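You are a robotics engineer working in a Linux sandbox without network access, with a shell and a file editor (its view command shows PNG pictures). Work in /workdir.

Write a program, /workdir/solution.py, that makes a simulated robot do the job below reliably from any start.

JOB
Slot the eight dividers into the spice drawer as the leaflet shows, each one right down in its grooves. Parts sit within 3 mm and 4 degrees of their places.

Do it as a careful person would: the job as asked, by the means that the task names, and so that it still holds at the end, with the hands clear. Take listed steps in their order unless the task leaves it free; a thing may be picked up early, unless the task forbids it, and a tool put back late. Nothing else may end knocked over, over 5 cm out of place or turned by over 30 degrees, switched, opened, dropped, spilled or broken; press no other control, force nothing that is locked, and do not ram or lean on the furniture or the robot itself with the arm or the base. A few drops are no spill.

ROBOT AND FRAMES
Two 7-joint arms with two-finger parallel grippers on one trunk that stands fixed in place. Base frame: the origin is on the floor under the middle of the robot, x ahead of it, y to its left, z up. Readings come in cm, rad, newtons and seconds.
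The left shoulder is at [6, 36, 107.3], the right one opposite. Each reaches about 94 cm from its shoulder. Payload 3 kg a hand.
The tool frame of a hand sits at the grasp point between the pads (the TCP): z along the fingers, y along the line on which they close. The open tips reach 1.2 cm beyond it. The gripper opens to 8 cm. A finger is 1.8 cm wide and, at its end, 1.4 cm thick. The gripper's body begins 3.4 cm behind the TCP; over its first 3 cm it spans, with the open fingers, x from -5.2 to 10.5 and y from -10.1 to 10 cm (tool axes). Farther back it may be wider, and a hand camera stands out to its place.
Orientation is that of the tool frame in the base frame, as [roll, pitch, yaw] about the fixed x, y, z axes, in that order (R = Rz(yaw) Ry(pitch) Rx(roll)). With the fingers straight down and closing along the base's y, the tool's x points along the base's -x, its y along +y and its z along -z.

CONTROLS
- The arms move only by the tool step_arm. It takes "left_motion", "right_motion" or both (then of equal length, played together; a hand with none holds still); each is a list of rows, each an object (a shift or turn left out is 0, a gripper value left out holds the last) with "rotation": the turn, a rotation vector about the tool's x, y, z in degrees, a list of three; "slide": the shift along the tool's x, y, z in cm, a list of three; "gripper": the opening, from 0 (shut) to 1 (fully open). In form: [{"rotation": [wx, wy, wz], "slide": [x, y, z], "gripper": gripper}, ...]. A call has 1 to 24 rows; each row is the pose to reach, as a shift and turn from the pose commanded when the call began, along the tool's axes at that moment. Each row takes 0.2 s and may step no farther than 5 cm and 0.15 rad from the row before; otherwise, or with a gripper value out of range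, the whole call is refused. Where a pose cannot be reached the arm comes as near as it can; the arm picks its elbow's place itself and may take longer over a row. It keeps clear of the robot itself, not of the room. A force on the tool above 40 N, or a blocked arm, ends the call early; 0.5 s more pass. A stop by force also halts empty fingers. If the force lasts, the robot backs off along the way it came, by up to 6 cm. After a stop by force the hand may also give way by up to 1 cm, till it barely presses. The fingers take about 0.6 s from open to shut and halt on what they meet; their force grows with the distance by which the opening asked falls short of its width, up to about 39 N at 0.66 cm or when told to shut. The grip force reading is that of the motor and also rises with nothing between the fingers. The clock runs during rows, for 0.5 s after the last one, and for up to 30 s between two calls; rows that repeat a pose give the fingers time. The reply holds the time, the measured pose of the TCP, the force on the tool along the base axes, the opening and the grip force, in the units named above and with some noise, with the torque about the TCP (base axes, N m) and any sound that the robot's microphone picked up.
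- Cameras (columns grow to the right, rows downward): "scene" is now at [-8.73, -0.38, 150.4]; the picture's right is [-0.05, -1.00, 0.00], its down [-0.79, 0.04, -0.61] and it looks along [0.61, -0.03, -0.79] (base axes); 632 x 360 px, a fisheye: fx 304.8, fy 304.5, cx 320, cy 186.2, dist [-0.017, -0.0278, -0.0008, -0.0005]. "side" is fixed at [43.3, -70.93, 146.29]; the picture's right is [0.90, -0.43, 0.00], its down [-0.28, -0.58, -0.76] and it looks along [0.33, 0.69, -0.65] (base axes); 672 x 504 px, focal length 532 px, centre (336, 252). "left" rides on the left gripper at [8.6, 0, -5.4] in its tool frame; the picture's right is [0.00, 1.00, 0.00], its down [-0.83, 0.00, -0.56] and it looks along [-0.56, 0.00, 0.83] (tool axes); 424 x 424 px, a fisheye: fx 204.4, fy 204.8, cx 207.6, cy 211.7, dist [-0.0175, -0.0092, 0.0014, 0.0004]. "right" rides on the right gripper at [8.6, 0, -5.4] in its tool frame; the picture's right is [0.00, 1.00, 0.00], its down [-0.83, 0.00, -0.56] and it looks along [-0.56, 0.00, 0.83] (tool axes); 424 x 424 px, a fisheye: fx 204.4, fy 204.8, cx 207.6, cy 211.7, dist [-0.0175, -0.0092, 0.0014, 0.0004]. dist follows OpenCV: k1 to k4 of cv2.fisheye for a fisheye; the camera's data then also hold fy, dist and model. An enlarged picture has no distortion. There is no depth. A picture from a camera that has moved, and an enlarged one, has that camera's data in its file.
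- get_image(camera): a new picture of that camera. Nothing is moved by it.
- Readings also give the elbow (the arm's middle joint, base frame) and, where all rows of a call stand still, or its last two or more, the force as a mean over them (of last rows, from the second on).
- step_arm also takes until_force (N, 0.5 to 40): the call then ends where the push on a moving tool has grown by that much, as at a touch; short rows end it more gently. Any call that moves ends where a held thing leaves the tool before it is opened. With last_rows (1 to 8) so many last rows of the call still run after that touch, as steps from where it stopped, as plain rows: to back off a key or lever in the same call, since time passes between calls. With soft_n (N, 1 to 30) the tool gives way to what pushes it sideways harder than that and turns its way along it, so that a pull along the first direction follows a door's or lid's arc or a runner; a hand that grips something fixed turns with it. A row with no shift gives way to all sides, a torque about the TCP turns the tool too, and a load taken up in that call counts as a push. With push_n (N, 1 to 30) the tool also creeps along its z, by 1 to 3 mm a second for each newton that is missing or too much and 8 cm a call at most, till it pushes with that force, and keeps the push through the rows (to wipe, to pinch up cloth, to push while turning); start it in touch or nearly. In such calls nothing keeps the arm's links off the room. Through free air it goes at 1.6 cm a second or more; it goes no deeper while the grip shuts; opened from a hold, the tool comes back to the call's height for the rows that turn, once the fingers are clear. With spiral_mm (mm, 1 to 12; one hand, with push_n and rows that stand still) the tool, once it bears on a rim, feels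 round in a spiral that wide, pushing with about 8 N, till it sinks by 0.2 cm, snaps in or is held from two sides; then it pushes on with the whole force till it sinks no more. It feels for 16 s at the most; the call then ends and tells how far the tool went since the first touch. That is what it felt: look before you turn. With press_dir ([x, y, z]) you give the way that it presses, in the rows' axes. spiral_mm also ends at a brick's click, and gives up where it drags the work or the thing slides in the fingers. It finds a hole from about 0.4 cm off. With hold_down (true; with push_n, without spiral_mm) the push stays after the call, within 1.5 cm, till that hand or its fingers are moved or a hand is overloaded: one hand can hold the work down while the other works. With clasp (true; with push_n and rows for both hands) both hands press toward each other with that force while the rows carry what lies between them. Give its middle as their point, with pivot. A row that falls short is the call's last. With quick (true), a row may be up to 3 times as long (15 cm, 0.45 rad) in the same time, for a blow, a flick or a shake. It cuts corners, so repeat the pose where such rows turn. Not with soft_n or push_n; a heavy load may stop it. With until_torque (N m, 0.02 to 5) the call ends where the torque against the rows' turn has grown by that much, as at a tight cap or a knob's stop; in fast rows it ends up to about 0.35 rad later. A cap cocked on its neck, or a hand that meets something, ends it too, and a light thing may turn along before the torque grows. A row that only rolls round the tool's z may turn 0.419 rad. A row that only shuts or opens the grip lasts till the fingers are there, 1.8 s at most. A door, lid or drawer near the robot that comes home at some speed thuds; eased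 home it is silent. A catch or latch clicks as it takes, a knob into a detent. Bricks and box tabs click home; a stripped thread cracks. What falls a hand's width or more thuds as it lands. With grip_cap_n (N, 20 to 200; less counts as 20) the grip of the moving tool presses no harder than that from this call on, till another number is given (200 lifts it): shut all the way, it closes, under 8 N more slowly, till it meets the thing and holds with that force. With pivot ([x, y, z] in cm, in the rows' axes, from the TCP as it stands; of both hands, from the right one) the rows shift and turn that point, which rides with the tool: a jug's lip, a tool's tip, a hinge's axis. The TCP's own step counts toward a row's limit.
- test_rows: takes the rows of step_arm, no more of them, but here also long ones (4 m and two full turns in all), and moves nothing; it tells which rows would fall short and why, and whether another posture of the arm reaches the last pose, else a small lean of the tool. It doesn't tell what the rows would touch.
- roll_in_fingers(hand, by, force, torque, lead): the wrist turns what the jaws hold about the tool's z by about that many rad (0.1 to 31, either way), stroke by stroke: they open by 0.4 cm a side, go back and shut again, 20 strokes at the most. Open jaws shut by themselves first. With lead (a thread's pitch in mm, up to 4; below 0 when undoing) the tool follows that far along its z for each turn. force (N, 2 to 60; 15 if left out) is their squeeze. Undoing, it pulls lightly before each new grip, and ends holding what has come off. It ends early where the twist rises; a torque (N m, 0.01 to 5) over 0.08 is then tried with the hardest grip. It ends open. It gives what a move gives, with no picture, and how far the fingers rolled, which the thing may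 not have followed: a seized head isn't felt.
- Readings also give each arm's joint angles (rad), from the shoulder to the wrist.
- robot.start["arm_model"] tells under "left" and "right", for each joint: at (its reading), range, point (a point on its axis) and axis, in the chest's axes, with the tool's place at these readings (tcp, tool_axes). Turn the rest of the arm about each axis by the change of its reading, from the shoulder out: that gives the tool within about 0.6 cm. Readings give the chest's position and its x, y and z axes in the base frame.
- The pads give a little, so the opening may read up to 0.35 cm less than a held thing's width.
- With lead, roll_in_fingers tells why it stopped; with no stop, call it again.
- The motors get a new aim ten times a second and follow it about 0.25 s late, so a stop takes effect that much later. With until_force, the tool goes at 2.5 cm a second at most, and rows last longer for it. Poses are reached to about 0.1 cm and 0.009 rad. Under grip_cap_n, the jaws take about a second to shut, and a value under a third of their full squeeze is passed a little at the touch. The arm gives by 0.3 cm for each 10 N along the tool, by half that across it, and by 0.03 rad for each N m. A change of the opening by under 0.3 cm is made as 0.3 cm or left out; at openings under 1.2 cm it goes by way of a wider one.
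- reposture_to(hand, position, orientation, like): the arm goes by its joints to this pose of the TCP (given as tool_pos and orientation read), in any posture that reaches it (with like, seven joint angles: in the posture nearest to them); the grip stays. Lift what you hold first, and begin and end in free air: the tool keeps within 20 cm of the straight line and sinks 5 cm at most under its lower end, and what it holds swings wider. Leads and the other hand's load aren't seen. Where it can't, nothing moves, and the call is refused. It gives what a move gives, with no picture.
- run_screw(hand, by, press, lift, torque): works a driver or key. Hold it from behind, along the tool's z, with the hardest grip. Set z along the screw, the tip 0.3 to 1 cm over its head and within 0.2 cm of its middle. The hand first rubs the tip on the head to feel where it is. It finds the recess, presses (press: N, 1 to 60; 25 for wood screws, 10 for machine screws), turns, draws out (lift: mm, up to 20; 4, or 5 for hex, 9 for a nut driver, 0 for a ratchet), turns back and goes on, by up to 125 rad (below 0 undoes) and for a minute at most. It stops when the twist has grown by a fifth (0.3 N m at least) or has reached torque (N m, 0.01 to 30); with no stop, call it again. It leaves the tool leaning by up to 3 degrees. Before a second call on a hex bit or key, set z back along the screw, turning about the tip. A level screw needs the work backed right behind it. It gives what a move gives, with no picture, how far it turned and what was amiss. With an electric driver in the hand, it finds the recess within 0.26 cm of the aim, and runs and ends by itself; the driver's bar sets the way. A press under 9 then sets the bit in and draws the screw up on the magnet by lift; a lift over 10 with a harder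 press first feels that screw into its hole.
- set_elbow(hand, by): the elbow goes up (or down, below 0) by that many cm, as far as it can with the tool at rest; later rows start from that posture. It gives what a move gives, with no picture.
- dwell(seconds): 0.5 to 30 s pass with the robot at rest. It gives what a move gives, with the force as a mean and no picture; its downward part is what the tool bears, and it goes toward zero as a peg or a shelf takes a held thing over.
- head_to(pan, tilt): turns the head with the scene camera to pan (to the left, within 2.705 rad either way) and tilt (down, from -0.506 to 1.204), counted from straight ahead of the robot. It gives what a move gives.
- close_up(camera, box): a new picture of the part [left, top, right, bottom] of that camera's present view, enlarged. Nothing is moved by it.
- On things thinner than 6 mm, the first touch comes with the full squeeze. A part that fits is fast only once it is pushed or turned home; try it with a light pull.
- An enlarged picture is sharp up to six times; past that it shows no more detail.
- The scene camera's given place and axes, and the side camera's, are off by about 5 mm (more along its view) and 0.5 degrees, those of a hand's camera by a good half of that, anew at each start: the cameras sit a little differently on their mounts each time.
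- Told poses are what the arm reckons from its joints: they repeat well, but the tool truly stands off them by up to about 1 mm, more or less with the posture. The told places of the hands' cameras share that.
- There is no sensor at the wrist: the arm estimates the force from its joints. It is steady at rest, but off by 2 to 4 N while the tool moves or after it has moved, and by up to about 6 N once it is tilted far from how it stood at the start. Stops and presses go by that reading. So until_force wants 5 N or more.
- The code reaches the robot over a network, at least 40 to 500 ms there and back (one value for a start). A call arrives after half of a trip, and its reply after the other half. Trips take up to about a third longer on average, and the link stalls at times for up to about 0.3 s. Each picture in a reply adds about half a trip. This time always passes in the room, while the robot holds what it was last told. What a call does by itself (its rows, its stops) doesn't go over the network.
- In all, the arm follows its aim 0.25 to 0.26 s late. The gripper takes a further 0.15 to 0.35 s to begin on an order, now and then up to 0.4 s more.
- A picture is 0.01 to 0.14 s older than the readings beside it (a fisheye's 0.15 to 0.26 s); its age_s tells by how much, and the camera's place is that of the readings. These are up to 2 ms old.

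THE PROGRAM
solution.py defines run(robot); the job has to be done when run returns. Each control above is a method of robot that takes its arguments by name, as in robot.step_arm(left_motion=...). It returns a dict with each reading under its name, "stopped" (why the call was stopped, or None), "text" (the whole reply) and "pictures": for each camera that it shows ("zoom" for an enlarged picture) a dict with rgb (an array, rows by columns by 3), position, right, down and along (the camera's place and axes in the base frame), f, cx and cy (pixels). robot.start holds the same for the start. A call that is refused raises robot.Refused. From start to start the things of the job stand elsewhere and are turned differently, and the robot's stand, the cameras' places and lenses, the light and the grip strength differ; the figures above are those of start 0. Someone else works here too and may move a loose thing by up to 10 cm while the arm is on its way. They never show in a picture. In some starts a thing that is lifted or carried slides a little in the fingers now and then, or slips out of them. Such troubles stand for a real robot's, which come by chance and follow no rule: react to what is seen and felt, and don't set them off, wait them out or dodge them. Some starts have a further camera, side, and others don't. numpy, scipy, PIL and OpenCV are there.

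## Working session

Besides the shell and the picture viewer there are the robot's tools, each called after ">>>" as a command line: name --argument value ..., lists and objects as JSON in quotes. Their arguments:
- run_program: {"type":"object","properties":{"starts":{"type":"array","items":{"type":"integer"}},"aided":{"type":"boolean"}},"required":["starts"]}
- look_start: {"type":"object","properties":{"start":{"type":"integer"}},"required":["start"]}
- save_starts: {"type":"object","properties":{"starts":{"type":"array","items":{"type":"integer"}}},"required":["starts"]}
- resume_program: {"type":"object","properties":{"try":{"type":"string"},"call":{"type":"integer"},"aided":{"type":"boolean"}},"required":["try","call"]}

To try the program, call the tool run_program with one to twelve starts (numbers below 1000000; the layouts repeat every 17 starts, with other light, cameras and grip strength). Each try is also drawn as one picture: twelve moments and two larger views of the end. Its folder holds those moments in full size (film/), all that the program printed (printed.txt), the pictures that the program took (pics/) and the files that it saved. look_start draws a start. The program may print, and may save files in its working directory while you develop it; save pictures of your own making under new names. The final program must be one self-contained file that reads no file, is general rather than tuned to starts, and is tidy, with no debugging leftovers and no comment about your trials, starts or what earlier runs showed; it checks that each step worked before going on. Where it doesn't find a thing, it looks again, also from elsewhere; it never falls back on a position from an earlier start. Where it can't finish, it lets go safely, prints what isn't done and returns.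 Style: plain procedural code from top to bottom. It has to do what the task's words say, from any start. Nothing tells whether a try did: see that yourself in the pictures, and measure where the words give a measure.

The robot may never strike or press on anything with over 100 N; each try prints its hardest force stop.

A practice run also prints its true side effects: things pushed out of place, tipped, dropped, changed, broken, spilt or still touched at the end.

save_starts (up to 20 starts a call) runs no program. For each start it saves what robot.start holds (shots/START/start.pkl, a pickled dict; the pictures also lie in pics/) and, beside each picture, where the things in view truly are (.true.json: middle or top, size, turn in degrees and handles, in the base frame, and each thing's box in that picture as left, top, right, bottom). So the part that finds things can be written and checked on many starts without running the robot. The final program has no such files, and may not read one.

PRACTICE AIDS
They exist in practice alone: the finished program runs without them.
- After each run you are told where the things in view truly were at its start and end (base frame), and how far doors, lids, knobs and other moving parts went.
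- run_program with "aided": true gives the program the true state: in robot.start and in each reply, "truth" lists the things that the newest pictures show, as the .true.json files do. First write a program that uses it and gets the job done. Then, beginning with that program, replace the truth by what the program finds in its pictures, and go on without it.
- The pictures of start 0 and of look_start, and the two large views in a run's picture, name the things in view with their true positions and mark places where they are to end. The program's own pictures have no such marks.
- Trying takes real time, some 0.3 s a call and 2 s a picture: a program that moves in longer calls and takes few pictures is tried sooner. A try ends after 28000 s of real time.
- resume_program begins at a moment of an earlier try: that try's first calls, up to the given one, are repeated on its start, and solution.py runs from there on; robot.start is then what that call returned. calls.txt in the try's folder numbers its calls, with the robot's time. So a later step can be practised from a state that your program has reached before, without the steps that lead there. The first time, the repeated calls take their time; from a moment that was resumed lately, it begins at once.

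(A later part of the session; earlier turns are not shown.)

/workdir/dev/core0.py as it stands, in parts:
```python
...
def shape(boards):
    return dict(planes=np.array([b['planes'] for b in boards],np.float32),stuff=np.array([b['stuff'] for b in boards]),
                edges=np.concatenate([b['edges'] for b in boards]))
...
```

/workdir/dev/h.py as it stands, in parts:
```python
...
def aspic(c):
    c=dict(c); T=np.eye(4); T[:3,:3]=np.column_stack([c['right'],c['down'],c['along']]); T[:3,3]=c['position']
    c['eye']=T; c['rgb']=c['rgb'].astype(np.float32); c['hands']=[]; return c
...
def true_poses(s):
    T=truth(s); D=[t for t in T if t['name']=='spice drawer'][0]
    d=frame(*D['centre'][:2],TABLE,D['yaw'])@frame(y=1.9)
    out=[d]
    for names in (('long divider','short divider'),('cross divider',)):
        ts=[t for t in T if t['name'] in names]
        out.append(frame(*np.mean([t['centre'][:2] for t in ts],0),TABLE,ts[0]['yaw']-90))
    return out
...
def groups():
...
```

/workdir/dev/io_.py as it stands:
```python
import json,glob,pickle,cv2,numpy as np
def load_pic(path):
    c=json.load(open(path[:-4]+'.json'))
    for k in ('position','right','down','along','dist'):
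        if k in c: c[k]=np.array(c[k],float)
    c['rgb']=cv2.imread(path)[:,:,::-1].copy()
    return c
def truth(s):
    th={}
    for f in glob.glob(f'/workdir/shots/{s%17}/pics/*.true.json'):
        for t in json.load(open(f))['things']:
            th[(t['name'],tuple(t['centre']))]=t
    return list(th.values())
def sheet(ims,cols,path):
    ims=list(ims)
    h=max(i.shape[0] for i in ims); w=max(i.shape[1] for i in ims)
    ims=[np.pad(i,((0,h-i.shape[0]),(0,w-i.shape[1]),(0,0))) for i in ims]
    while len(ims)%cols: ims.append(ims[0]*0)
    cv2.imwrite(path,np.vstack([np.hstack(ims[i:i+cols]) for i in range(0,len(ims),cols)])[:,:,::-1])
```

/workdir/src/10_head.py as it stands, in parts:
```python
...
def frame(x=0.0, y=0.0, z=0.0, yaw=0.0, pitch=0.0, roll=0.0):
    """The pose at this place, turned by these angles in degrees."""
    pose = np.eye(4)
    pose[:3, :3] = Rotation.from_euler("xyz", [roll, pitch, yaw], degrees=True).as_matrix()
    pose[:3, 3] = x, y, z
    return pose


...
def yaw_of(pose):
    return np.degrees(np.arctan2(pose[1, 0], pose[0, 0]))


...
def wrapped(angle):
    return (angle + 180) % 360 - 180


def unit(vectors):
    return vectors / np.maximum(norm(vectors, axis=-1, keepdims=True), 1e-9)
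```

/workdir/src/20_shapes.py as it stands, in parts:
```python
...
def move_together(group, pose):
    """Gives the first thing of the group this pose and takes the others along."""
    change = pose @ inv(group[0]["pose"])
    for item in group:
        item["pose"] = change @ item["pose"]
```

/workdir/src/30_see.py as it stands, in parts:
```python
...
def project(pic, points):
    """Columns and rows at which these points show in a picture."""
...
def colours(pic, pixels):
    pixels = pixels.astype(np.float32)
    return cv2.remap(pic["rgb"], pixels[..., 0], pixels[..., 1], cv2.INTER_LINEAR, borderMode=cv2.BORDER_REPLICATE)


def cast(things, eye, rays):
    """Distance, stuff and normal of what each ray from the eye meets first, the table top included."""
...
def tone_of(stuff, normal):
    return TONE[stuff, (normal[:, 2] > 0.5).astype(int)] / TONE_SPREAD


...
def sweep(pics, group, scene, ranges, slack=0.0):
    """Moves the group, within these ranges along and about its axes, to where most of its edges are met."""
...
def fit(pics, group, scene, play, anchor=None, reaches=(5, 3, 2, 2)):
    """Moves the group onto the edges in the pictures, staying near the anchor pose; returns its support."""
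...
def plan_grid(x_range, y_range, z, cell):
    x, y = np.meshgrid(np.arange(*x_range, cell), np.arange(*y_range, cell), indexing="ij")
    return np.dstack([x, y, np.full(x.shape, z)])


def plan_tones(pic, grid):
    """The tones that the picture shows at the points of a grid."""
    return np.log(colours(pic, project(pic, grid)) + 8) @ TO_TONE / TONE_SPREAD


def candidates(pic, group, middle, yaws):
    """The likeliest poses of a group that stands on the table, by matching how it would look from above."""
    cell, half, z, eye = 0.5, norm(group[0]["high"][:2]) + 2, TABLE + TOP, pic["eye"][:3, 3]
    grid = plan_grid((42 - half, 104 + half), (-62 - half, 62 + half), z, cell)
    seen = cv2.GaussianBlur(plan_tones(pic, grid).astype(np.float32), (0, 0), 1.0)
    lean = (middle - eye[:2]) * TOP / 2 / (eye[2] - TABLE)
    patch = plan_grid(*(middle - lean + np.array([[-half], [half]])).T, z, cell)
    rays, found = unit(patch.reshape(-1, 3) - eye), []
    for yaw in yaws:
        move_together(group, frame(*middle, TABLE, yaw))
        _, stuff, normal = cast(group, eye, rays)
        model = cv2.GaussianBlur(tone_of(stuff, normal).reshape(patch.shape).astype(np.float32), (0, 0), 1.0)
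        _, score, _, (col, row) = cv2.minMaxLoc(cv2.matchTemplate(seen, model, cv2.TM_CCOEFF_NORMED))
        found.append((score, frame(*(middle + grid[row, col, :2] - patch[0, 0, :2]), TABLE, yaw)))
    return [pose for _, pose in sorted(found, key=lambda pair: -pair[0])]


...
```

View /workdir/view/a.png

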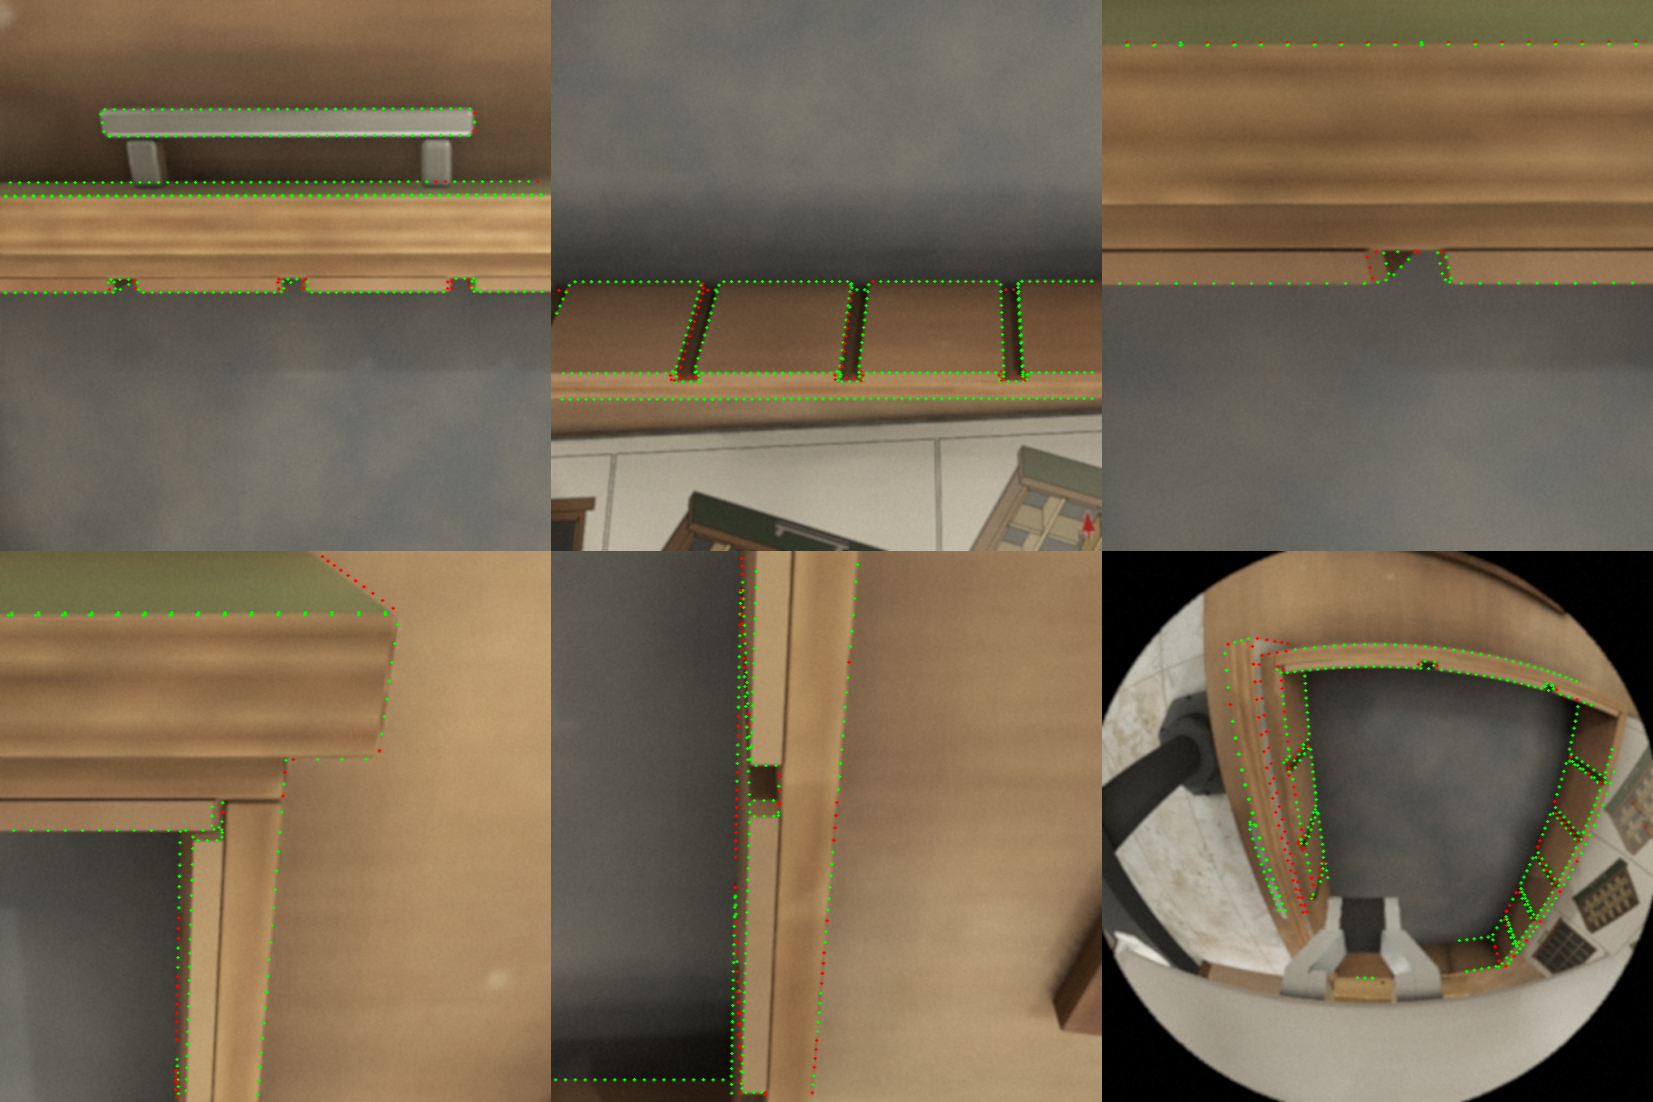

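View /workdir/runs/007_start3/film.png

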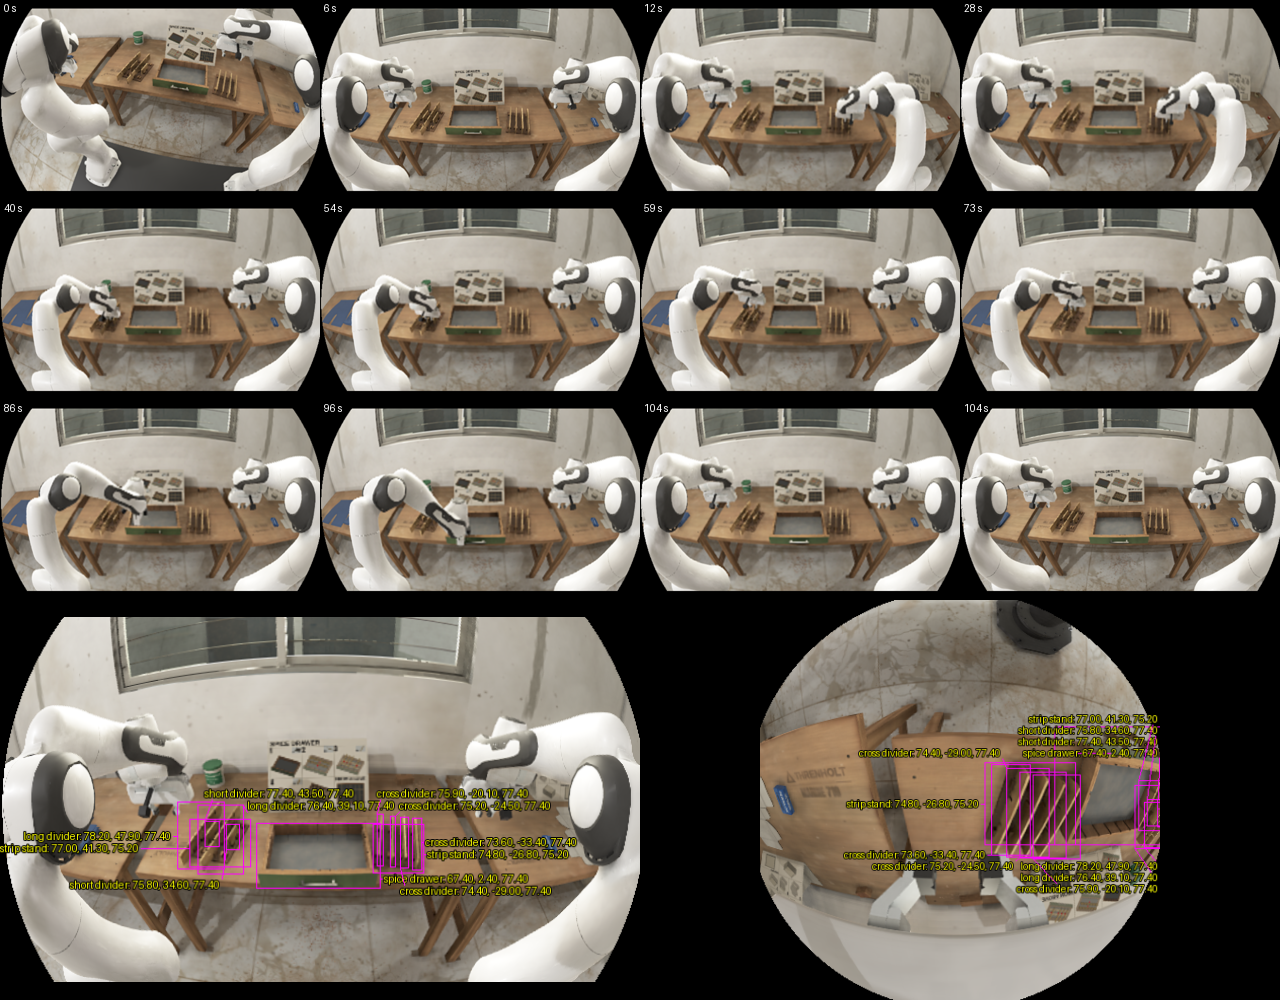

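```bash
cd /workdir; python3 - <<'E'
import sys; sys.path.insert(0,'dev')
from h import *
ims=[load_pic(f'runs/007_start3/pics/{n}.png')['rgb'] for n in ('007_right','012_right','013_zoom','014_zoom','027_left','032_left','033_zoom','034_zoom','047_left','052_left','053_zoom','054_zoom')]
sheet(ims,4,'view/a.png')
E
```

```text
(no output)
```

View /workdir/view/a.png

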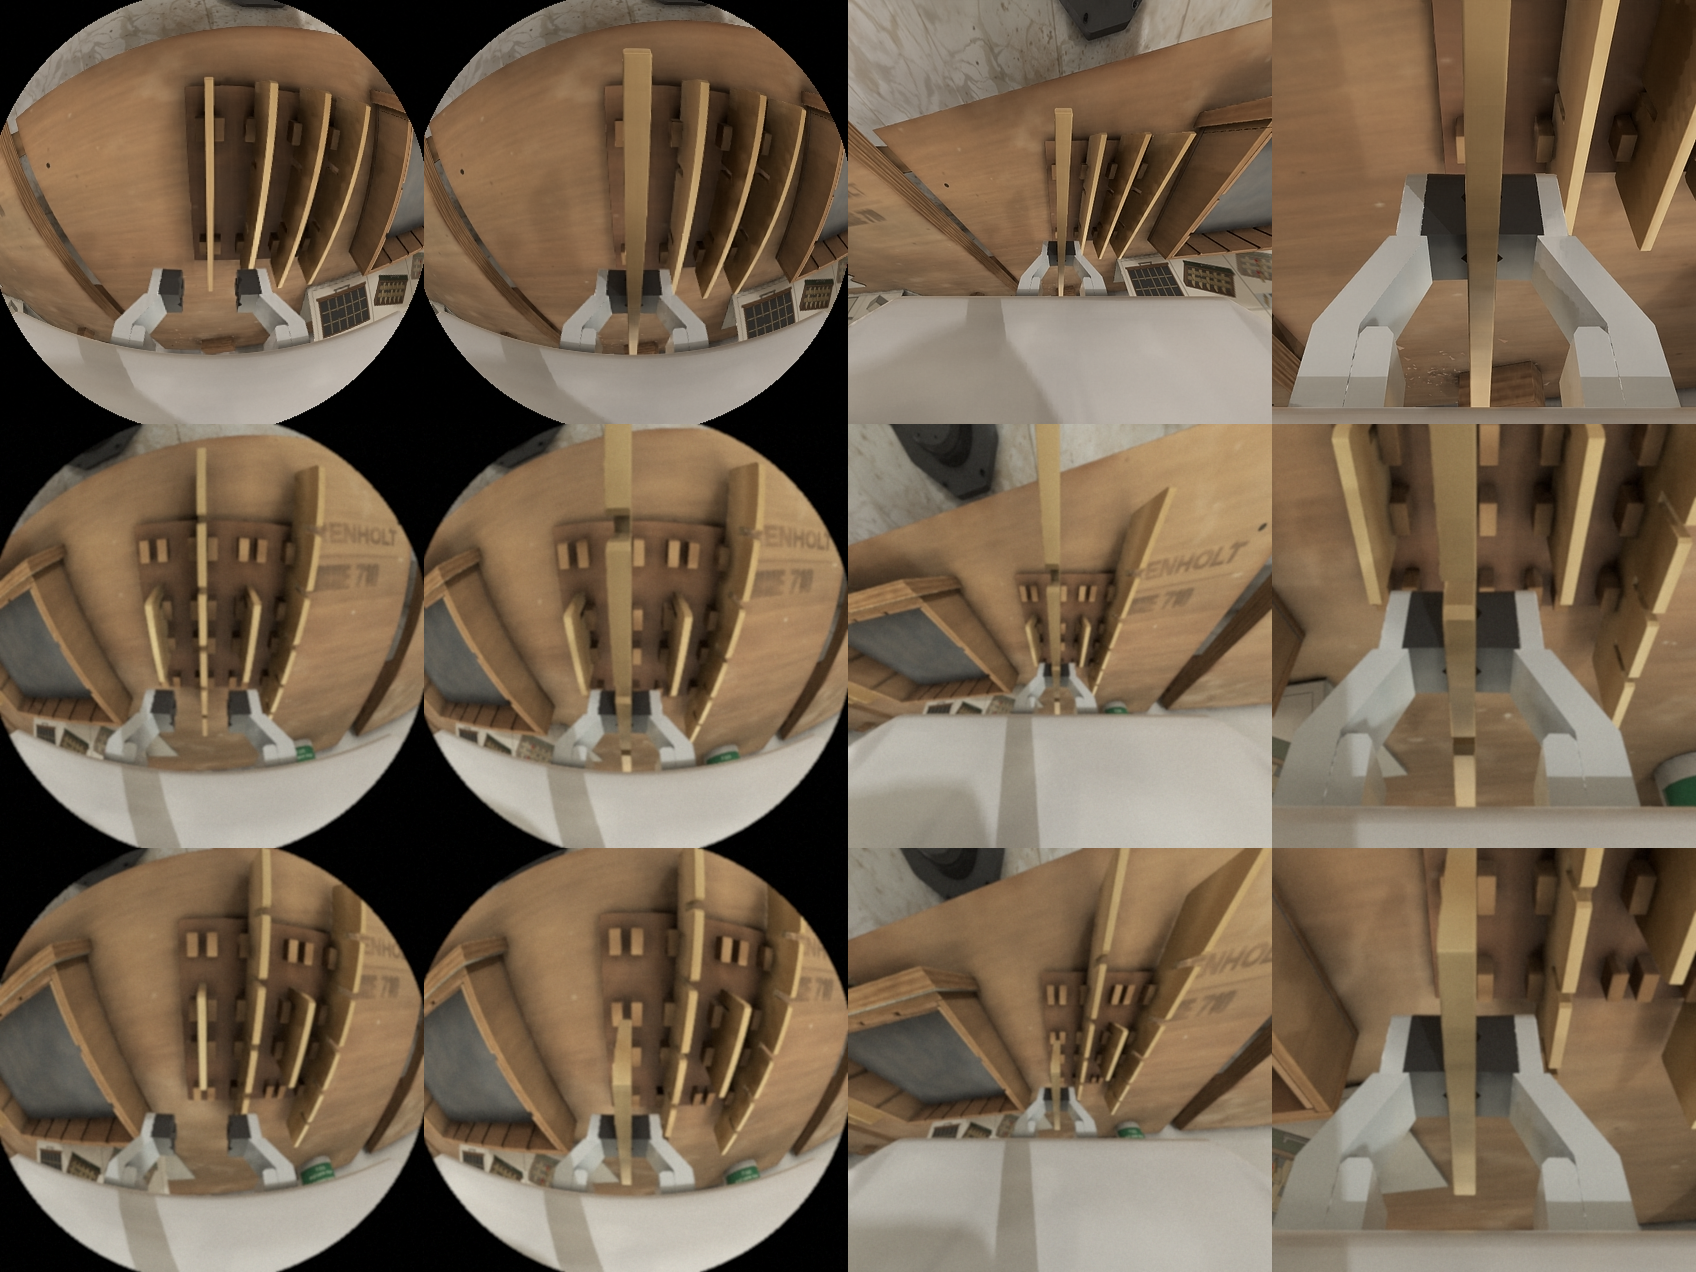

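```bash
cd /workdir; cat > build.sh <<'E'
#!/bin/bash
# build.sh dev|final
cd /workdir
if [ "$1" = final ]; then cat src/*.py | grep -v '# DBG$' | python3 -c "import sys,re; sys.stdout.write(re.sub(r'\n{4,}','\n\n\n',sys.stdin.read()).rstrip()+'\n')" > solution.py
else cat src/*.py > solution.py; [ -n "$2" ] && cat "$2" >> solution.py; fi
python3 -m py_compile solution.py && wc -l solution.py
E
chmod +x build.sh
python3 - <<'E'
s=open('/workdir/src/30_see.py').read()
i=s.index('def candidates')
s=s[:i]+'''def candidates(pic, group, middle, within, yaws):
    """The likeliest poses of a group near a spot on the table, by matching how it would look from above."""
    cell, half, z, eye = 0.5, norm(group[0]["high"][:2]) + 2, TABLE + TOP, pic["eye"][:3, 3]
    centre = middle - (middle - eye[:2]) * TOP / 2 / (eye[2] - TABLE)
    grid, patch = (plan_grid(*(centre + np.array([[-size], [size]])).T, z, cell) for size in (half + within, half))
    seen = cv2.GaussianBlur(plan_tones(pic, grid).astype(np.float32), (0, 0), 1.0)
    rays, found = unit(patch.reshape(-1, 3) - eye), []
    for yaw in yaws:
        move_together(group, frame(*middle, TABLE, yaw))
        _, stuff, normal = cast(group, eye, rays)
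        model = cv2.GaussianBlur(tone_of(stuff, normal).reshape(patch.shape).astype(np.float32), (0, 0), 1.0)
        _, score, _, (col, row) = cv2.minMaxLoc(cv2.matchTemplate(seen, model, cv2.TM_CCOEFF_NORMED))
        found.append((score, frame(*(middle + grid[row, col, :2] - patch[0, 0, :2]), TABLE, yaw)))
    return [pose for _, pose in sorted(found, key=lambda pair: -pair[0])]


def search(pic, group, others, spots):
    """Looks for a group round these spots on the table and leaves it at the best pose; returns its support there."""
    tried = []
    for spot in spots:
        rough = candidates(pic, group, np.array(spot), 20, range(0, 360, 10))[0]
        for pose in candidates(pic, group, rough[:2, 3], 4, range(0, 360, 6))[:4]:
            move_together(group, pose)
            sweep([pic], group, group + others, (2, 2, 0, 0, 0, 0.08))
            tried.append((fit([pic], group, group + others, ROUGHLY_ON_TABLE), group[0]["pose"]))
    share, pose = max(tried, key=lambda pair: pair[0])
    move_together(group, pose)
    return share


'''
open('/workdir/src/30_see.py','w').write(s)
E
cat > dev/t3.py <<'E'
from h import *
for s in range(17):
    d=glob.glob(f'runs/00[34]_start{s}')[0]
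    pic=aspic(load_pic(sorted(glob.glob(f'{d}/pics/*_scene.png'))[1]))
    line=f'{s:2d}'; others=[]
    for g,T in zip(groups(),true_poses(s)):
        t=time.time(); sh=search(pic,g,others,[(78,-33),(78,0),(78,33)]); P=g[0]['pose']; others=others+g
        line+=f" | {sh:.2f} {P[0,3]-T[0,3]:5.1f} {P[1,3]-T[1,3]:5.1f} {wrapped(yaw_of(P)-yaw_of(T)):6.1f} {time.time()-t:.1f}s"
    print(line,flush=True)
E
python3 dev/t3.py
```

```text
 0 | 0.88   1.6   0.1    0.1 4.6s | 0.80   1.7   0.3   -0.6 2.8s | 0.70   1.6  -0.3  179.8 2.5s
 1 | 0.84   0.5  -0.6   -0.2 4.5s | 0.75   0.6  -0.5   -1.0 2.8s | 0.79  -0.1  -0.7 -179.5 2.3s
 2 | 0.68   0.4   0.1    0.2 4.1s | 0.61  -0.2  -0.1   -0.3 2.6s | 0.67  -1.0   0.2 -180.0 2.3s
 3 | 0.84   1.4  -0.1   -0.1 4.5s | 0.74  -0.7 -68.5    0.5 2.9s | 0.74   1.8  -0.5 -179.2 2.4s
 4 | 0.84  -1.3   0.4    0.7 4.4s | 0.59  -3.5  -0.6   -0.6 2.8s | 0.79  -2.4   1.2    0.2 2.5s
 5 | 0.86   0.6  -0.5    0.3 4.6s | 0.73   6.5 -67.4  150.1 2.7s | 0.84   0.8  -0.5 -179.7 2.4s
 6 | 0.80  -0.3   1.7    0.8 4.4s | 0.62  -1.0   1.3   -0.5 2.7s | 0.66  -1.1   2.1 -179.4 2.5s
 7 | 0.82   1.1  -0.5    0.5 4.7s | 0.65   0.5  -0.5    0.0 2.7s | 0.75   1.5  -0.6 -179.8 2.4s
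 8 | 0.81   2.3   2.2    0.8 4.3s | 0.77   2.4   2.6   -0.1 2.7s | 0.73   2.8   1.9 -179.0 2.3s
 9 | 0.88   0.3   0.1    0.2 4.6s | 0.67   0.5   0.3   -1.3 2.6s | 0.74   0.1   0.0  179.7 2.3s
10 | 0.84  -0.0   0.3   -1.5 4.3s | 0.76   0.8   0.8   -0.5 2.7s | 0.71  -4.7  74.2 -158.6 2.4s
11 | 0.78   0.5  -0.1   -0.7 4.7s | 0.71   1.1   0.1   -0.3 2.8s | 0.78  -0.5   0.0    0.2 2.3s
12 | 0.77  -0.1  -1.3    0.4 4.1s | 0.70  -3.5 -66.5  147.3 2.6s | 0.75   0.1  -1.4 -179.0 2.2s
13 | 0.84  -1.1  -1.1   -0.1 4.3s | 0.73  -1.2  -0.9   -0.3 2.5s | 0.76  -1.5  -1.0 -180.0 2.2s
14 | 0.85   0.5   0.5    0.2 4.1s | 0.77  -1.0 -71.9  151.5 2.6s | 0.91   0.6   0.4 -179.6 2.4s
15 | 0.86   0.5   0.8   -0.2 4.5s | 0.80   0.5   0.7   -0.2 2.7s | 0.84   0.4   0.9  179.8 2.4s
16 | 0.84   0.7   0.8    0.8 4.0s | 0.67  -0.2   0.4    0.2 2.6s | 0.77   0.7   0.9 -179.3 2.1s
```

```bash
cd /workdir; python3 - <<'E'
s=open('/workdir/src/30_see.py').read()
s=s.replace('''    return [pose for _, pose in sorted(found, key=lambda pair: -pair[0])]
''','''    return sorted(found, key=lambda pair: -pair[0])
''')
open('/workdir/src/30_see.py','w').write(s)
E
cat > dev/t4.py <<'E'
from h import *
for s in range(17):
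    d=glob.glob(f'runs/00[34]_start{s}')[0]
    pic=aspic(load_pic(sorted(glob.glob(f'{d}/pics/*_scene.png'))[1]))
    line=f'{s:2d}'; others=[]
    for g,T in zip(groups(),true_poses(s)):
        line+=' |'
        for spot in [(78,33),(78,0),(78,-33)]:
            rough=candidates(pic,g,np.array(spot),20,range(0,360,10))[0][1]
            sc,P=candidates(pic,g,rough[:2,3],4,range(0,360,6))[0]
            line+=f" {sc:.2f}{'*' if norm(P[:2,3]-T[:2,3])<5 else ' '}"
    print(line,flush=True)
E
python3 dev/t4.py
```

```text
 0 | 0.74* 0.84* 0.41  | 0.59* 0.34  0.50  | 0.52  0.39  0.74*
 1 | 0.74* 0.79* 0.36  | 0.47* 0.36  0.48  | 0.39  0.39  0.76*
 2 | 0.81* 0.81* 0.35  | 0.62* 0.46  0.46  | 0.53  0.63* 0.65*
 3 | 0.75* 0.83* 0.43  | 0.66* 0.44  0.51  | 0.53  0.41  0.59*
 4 | 0.64  0.79* 0.44  | 0.50* 0.44  0.45  | 0.40  0.42  0.69*
 5 | 0.72* 0.79* 0.39  | 0.48* 0.41  0.56  | 0.46  0.41  0.62*
 6 | 0.68  0.84* 0.44  | 0.56* 0.34  0.41  | 0.44  0.36  0.56*
 7 | 0.78* 0.83* 0.36  | 0.66* 0.35  0.50  | 0.52  0.36  0.65*
 8 | 0.75* 0.75* 0.32  | 0.64* 0.43  0.50  | 0.50  0.40  0.68*
 9 | 0.74* 0.83* 0.42  | 0.69* 0.38  0.62  | 0.55  0.40  0.71*
10 | 0.68  0.83* 0.47  | 0.64* 0.38  0.46  | 0.59  0.40  0.61*
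11 | 0.49  0.83* 0.58  | 0.62* 0.35  0.51  | 0.54  0.40  0.79*
12 | 0.81* 0.81* 0.36  | 0.44* 0.38  0.55  | 0.41  0.35  0.60*
13 | 0.58  0.81* 0.51  | 0.54* 0.34  0.50  | 0.48  0.38  0.71*
14 | 0.67  0.84* 0.43  | 0.71* 0.32  0.62  | 0.59  0.33  0.69*
15 | 0.19  0.82* 0.69* | 0.63* 0.29  0.62  | 0.59  0.28  0.68*
16 | 0.77* 0.83* 0.41  | 0.59* 0.36  0.57  | 0.47  0.35  0.67*
```

```bash
cd /workdir; cat > dev/t5.py <<'E'
from h import *
ims=[]
for s in (12,1,5,10):
    d=glob.glob(f'runs/00[34]_start{s}')[0]
    pic=aspic(load_pic(sorted(glob.glob(f'{d}/pics/*_scene.png'))[1]))
    for g,T in list(zip(groups(),true_poses(s)))[1:]:
        search(pic,g,[],[T[:2,3]]) if 0 else None
        sc,P=candidates(pic,g,T[:2,3],4,np.arange(-6,7,3)+yaw_of(T))[0]
        move_together(g,P)
        grid=plan_grid((P[0,3]-22,P[0,3]+16),(P[1,3]-19,P[1,3]+19),79.9,0.1)
        a=colours(pic,project(pic,grid))
        _,st,n=cast(g,pic['eye'][:3,3],unit(grid.reshape(-1,3)-pic['eye'][:3,3]))
        b=np.exp((tone_of(st,n)*TONE_SPREAD)@inv(TO_TONE)).reshape(grid.shape)-8
        ims+=[a[::-1,::-1].clip(0,255).astype(np.uint8),b[::-1,::-1].clip(0,255).astype(np.uint8)]
sheet(ims,4,'view/a.png')
E
python3 dev/t5.py
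```

```text
(no output)
```

View /workdir/view/a.png

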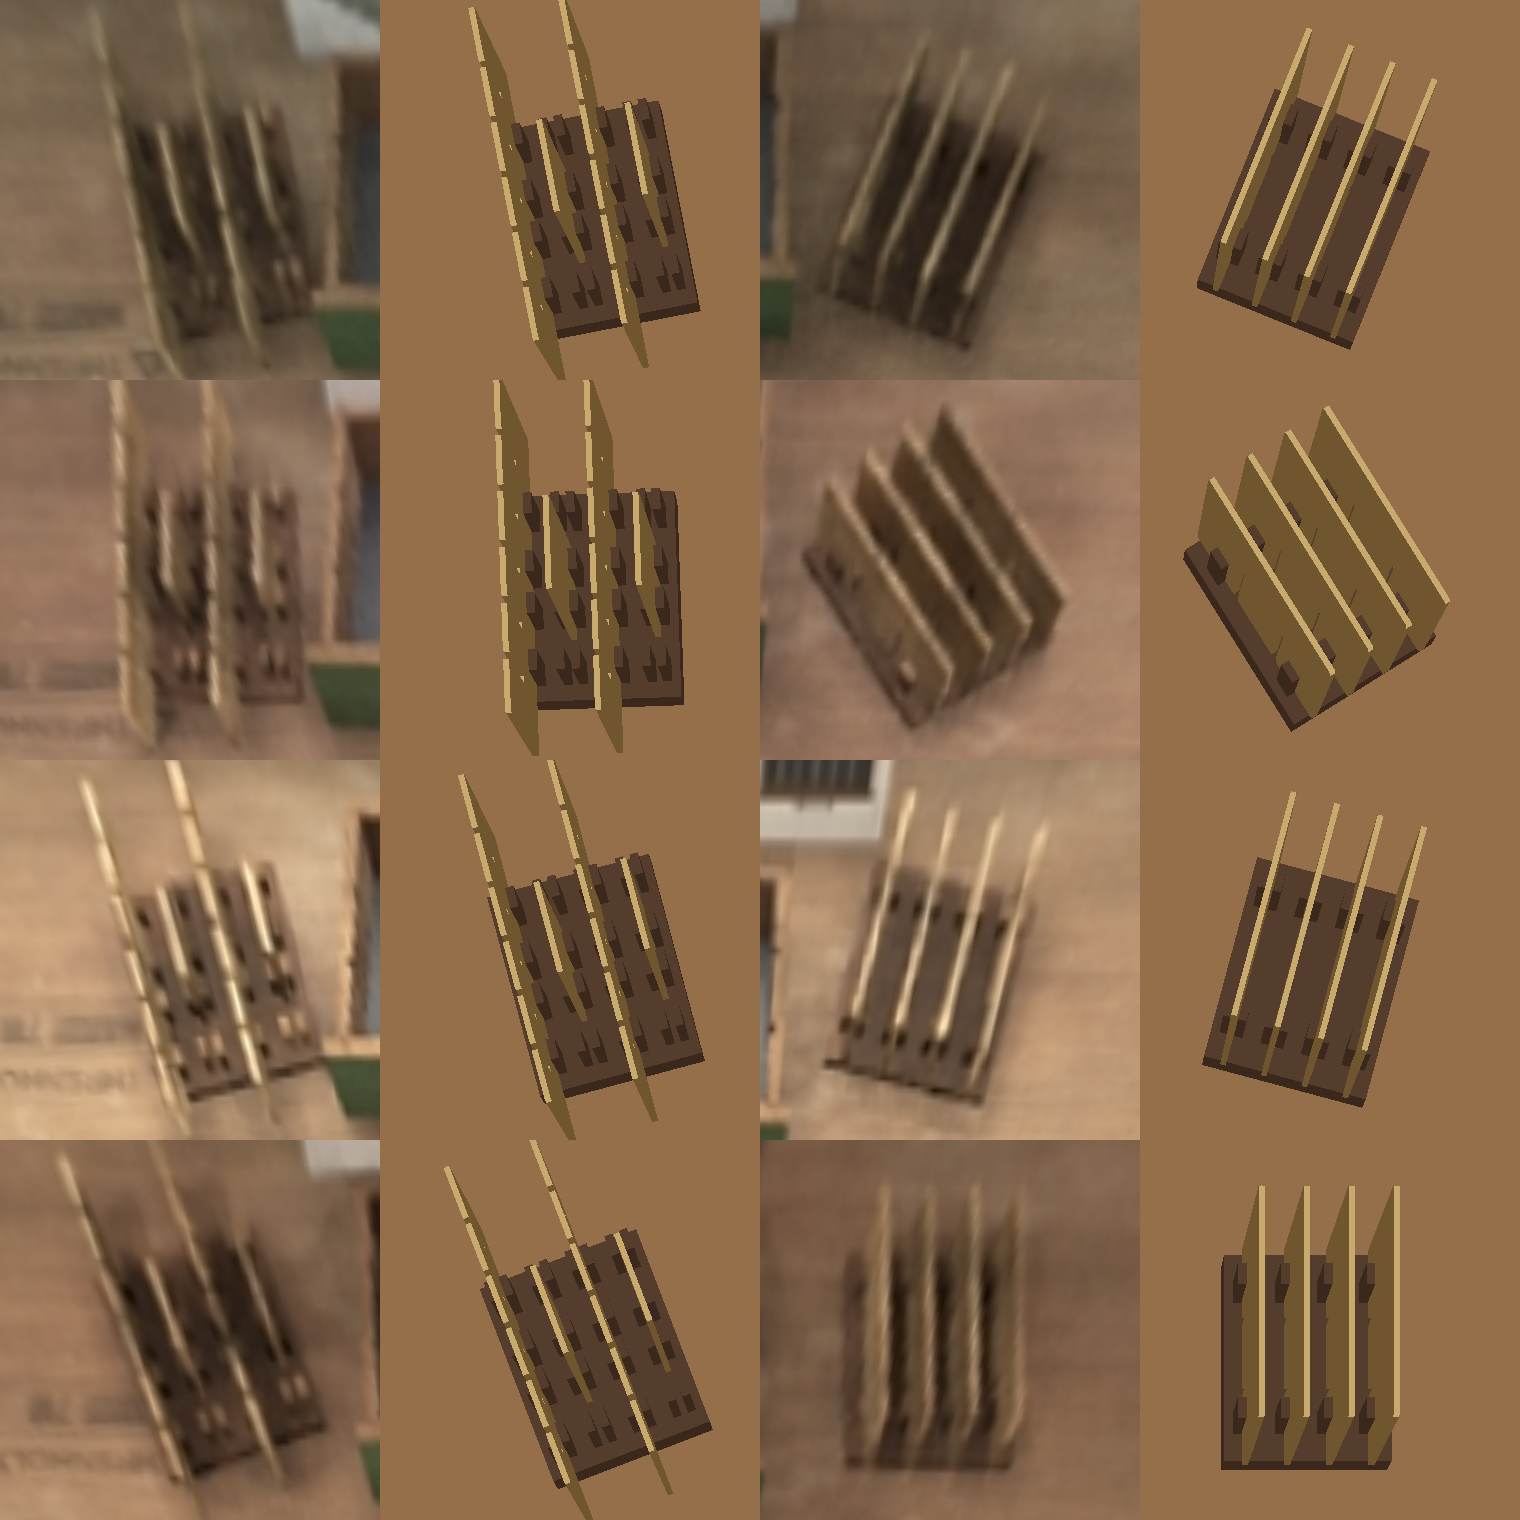

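```bash
cd /workdir; python3 - <<'E'
s=open('/workdir/src/30_see.py').read()
s=s.replace('''        _, score, _, (col, row) = cv2.minMaxLoc(cv2.matchTemplate(seen, model, cv2.TM_CCOEFF_NORMED))
''','''        mask = cv2.dilate((stuff != DESK).reshape(patch.shape[:2]).astype(np.float32), np.ones((7, 7)))
        likeness = np.nan_to_num(cv2.matchTemplate(seen, model, cv2.TM_CCOEFF_NORMED, mask=mask), posinf=0)
        _, score, _, (col, row) = cv2.minMaxLoc(likeness)
''')
open('/workdir/src/30_see.py','w').write(s)
E
python3 -c "import cv2; print(cv2.__version__)"; time python3 dev/t4.py
```

```text
4.12.0
 0 | 0.79* 0.91* 0.49  | 0.72* 0.29  0.42  | 0.53  0.34  0.72*
 1 | 0.82* 0.87* 0.45  | 0.67* 0.29  0.39  | 0.47  0.31  0.73*
 2 | 0.90* 0.90* 0.41  | 0.64* 0.33  0.39  | 0.50  0.60* 0.62*
 3 | 0.82* 0.90* 0.53  | 0.63* 0.38  0.57  | 0.49  0.37  0.68*
 4 | 0.69  0.84* 0.54  | 0.62* 0.36  0.37  | 0.46  0.36  0.67*
 5 | 0.77* 0.86* 0.49  | 0.62* 0.34  0.59  | 0.54  0.35  0.69*
 6 | 0.74  0.92* 0.56  | 0.68* 0.30  0.44  | 0.48  0.34  0.69*
 7 | 0.85* 0.91* 0.47  | 0.64* 0.31  0.44  | 0.44  0.33  0.66*
 8 | 0.84* 0.83* 0.42  | 0.66* 0.35  0.45  | 0.49  0.34  0.68*
 9 | 0.80* 0.91* 0.48  | 0.68* 0.31  0.58  | 0.48  0.35  0.70*
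10 | 0.76  0.91* 0.56  | 0.64* 0.31  0.38  | 0.58  0.37  0.55*
11 | 0.59  0.89* 0.66  | 0.71* 0.29  0.43  | 0.59  0.36  0.76*
12 | 0.91* 0.92* 0.44  | 0.63* 0.51  0.54  | 0.54  0.59* 0.64*
13 | 0.65  0.86* 0.56  | 0.66* 0.27  0.44  | 0.60  0.33  0.69*
14 | 0.71  0.90* 0.52  | 0.71* 0.25  0.61  | 0.56  0.29  0.72*
15 | 0.28  0.89* 0.74* | 0.65* 0.23  0.58  | 0.60  0.26  0.67*
16 | 0.83* 0.90* 0.50  | 0.68* 0.30  0.59  | 0.51  0.36  0.74*
real	3m37.888s
user	3m21.111s
sys	0m21.886s
```

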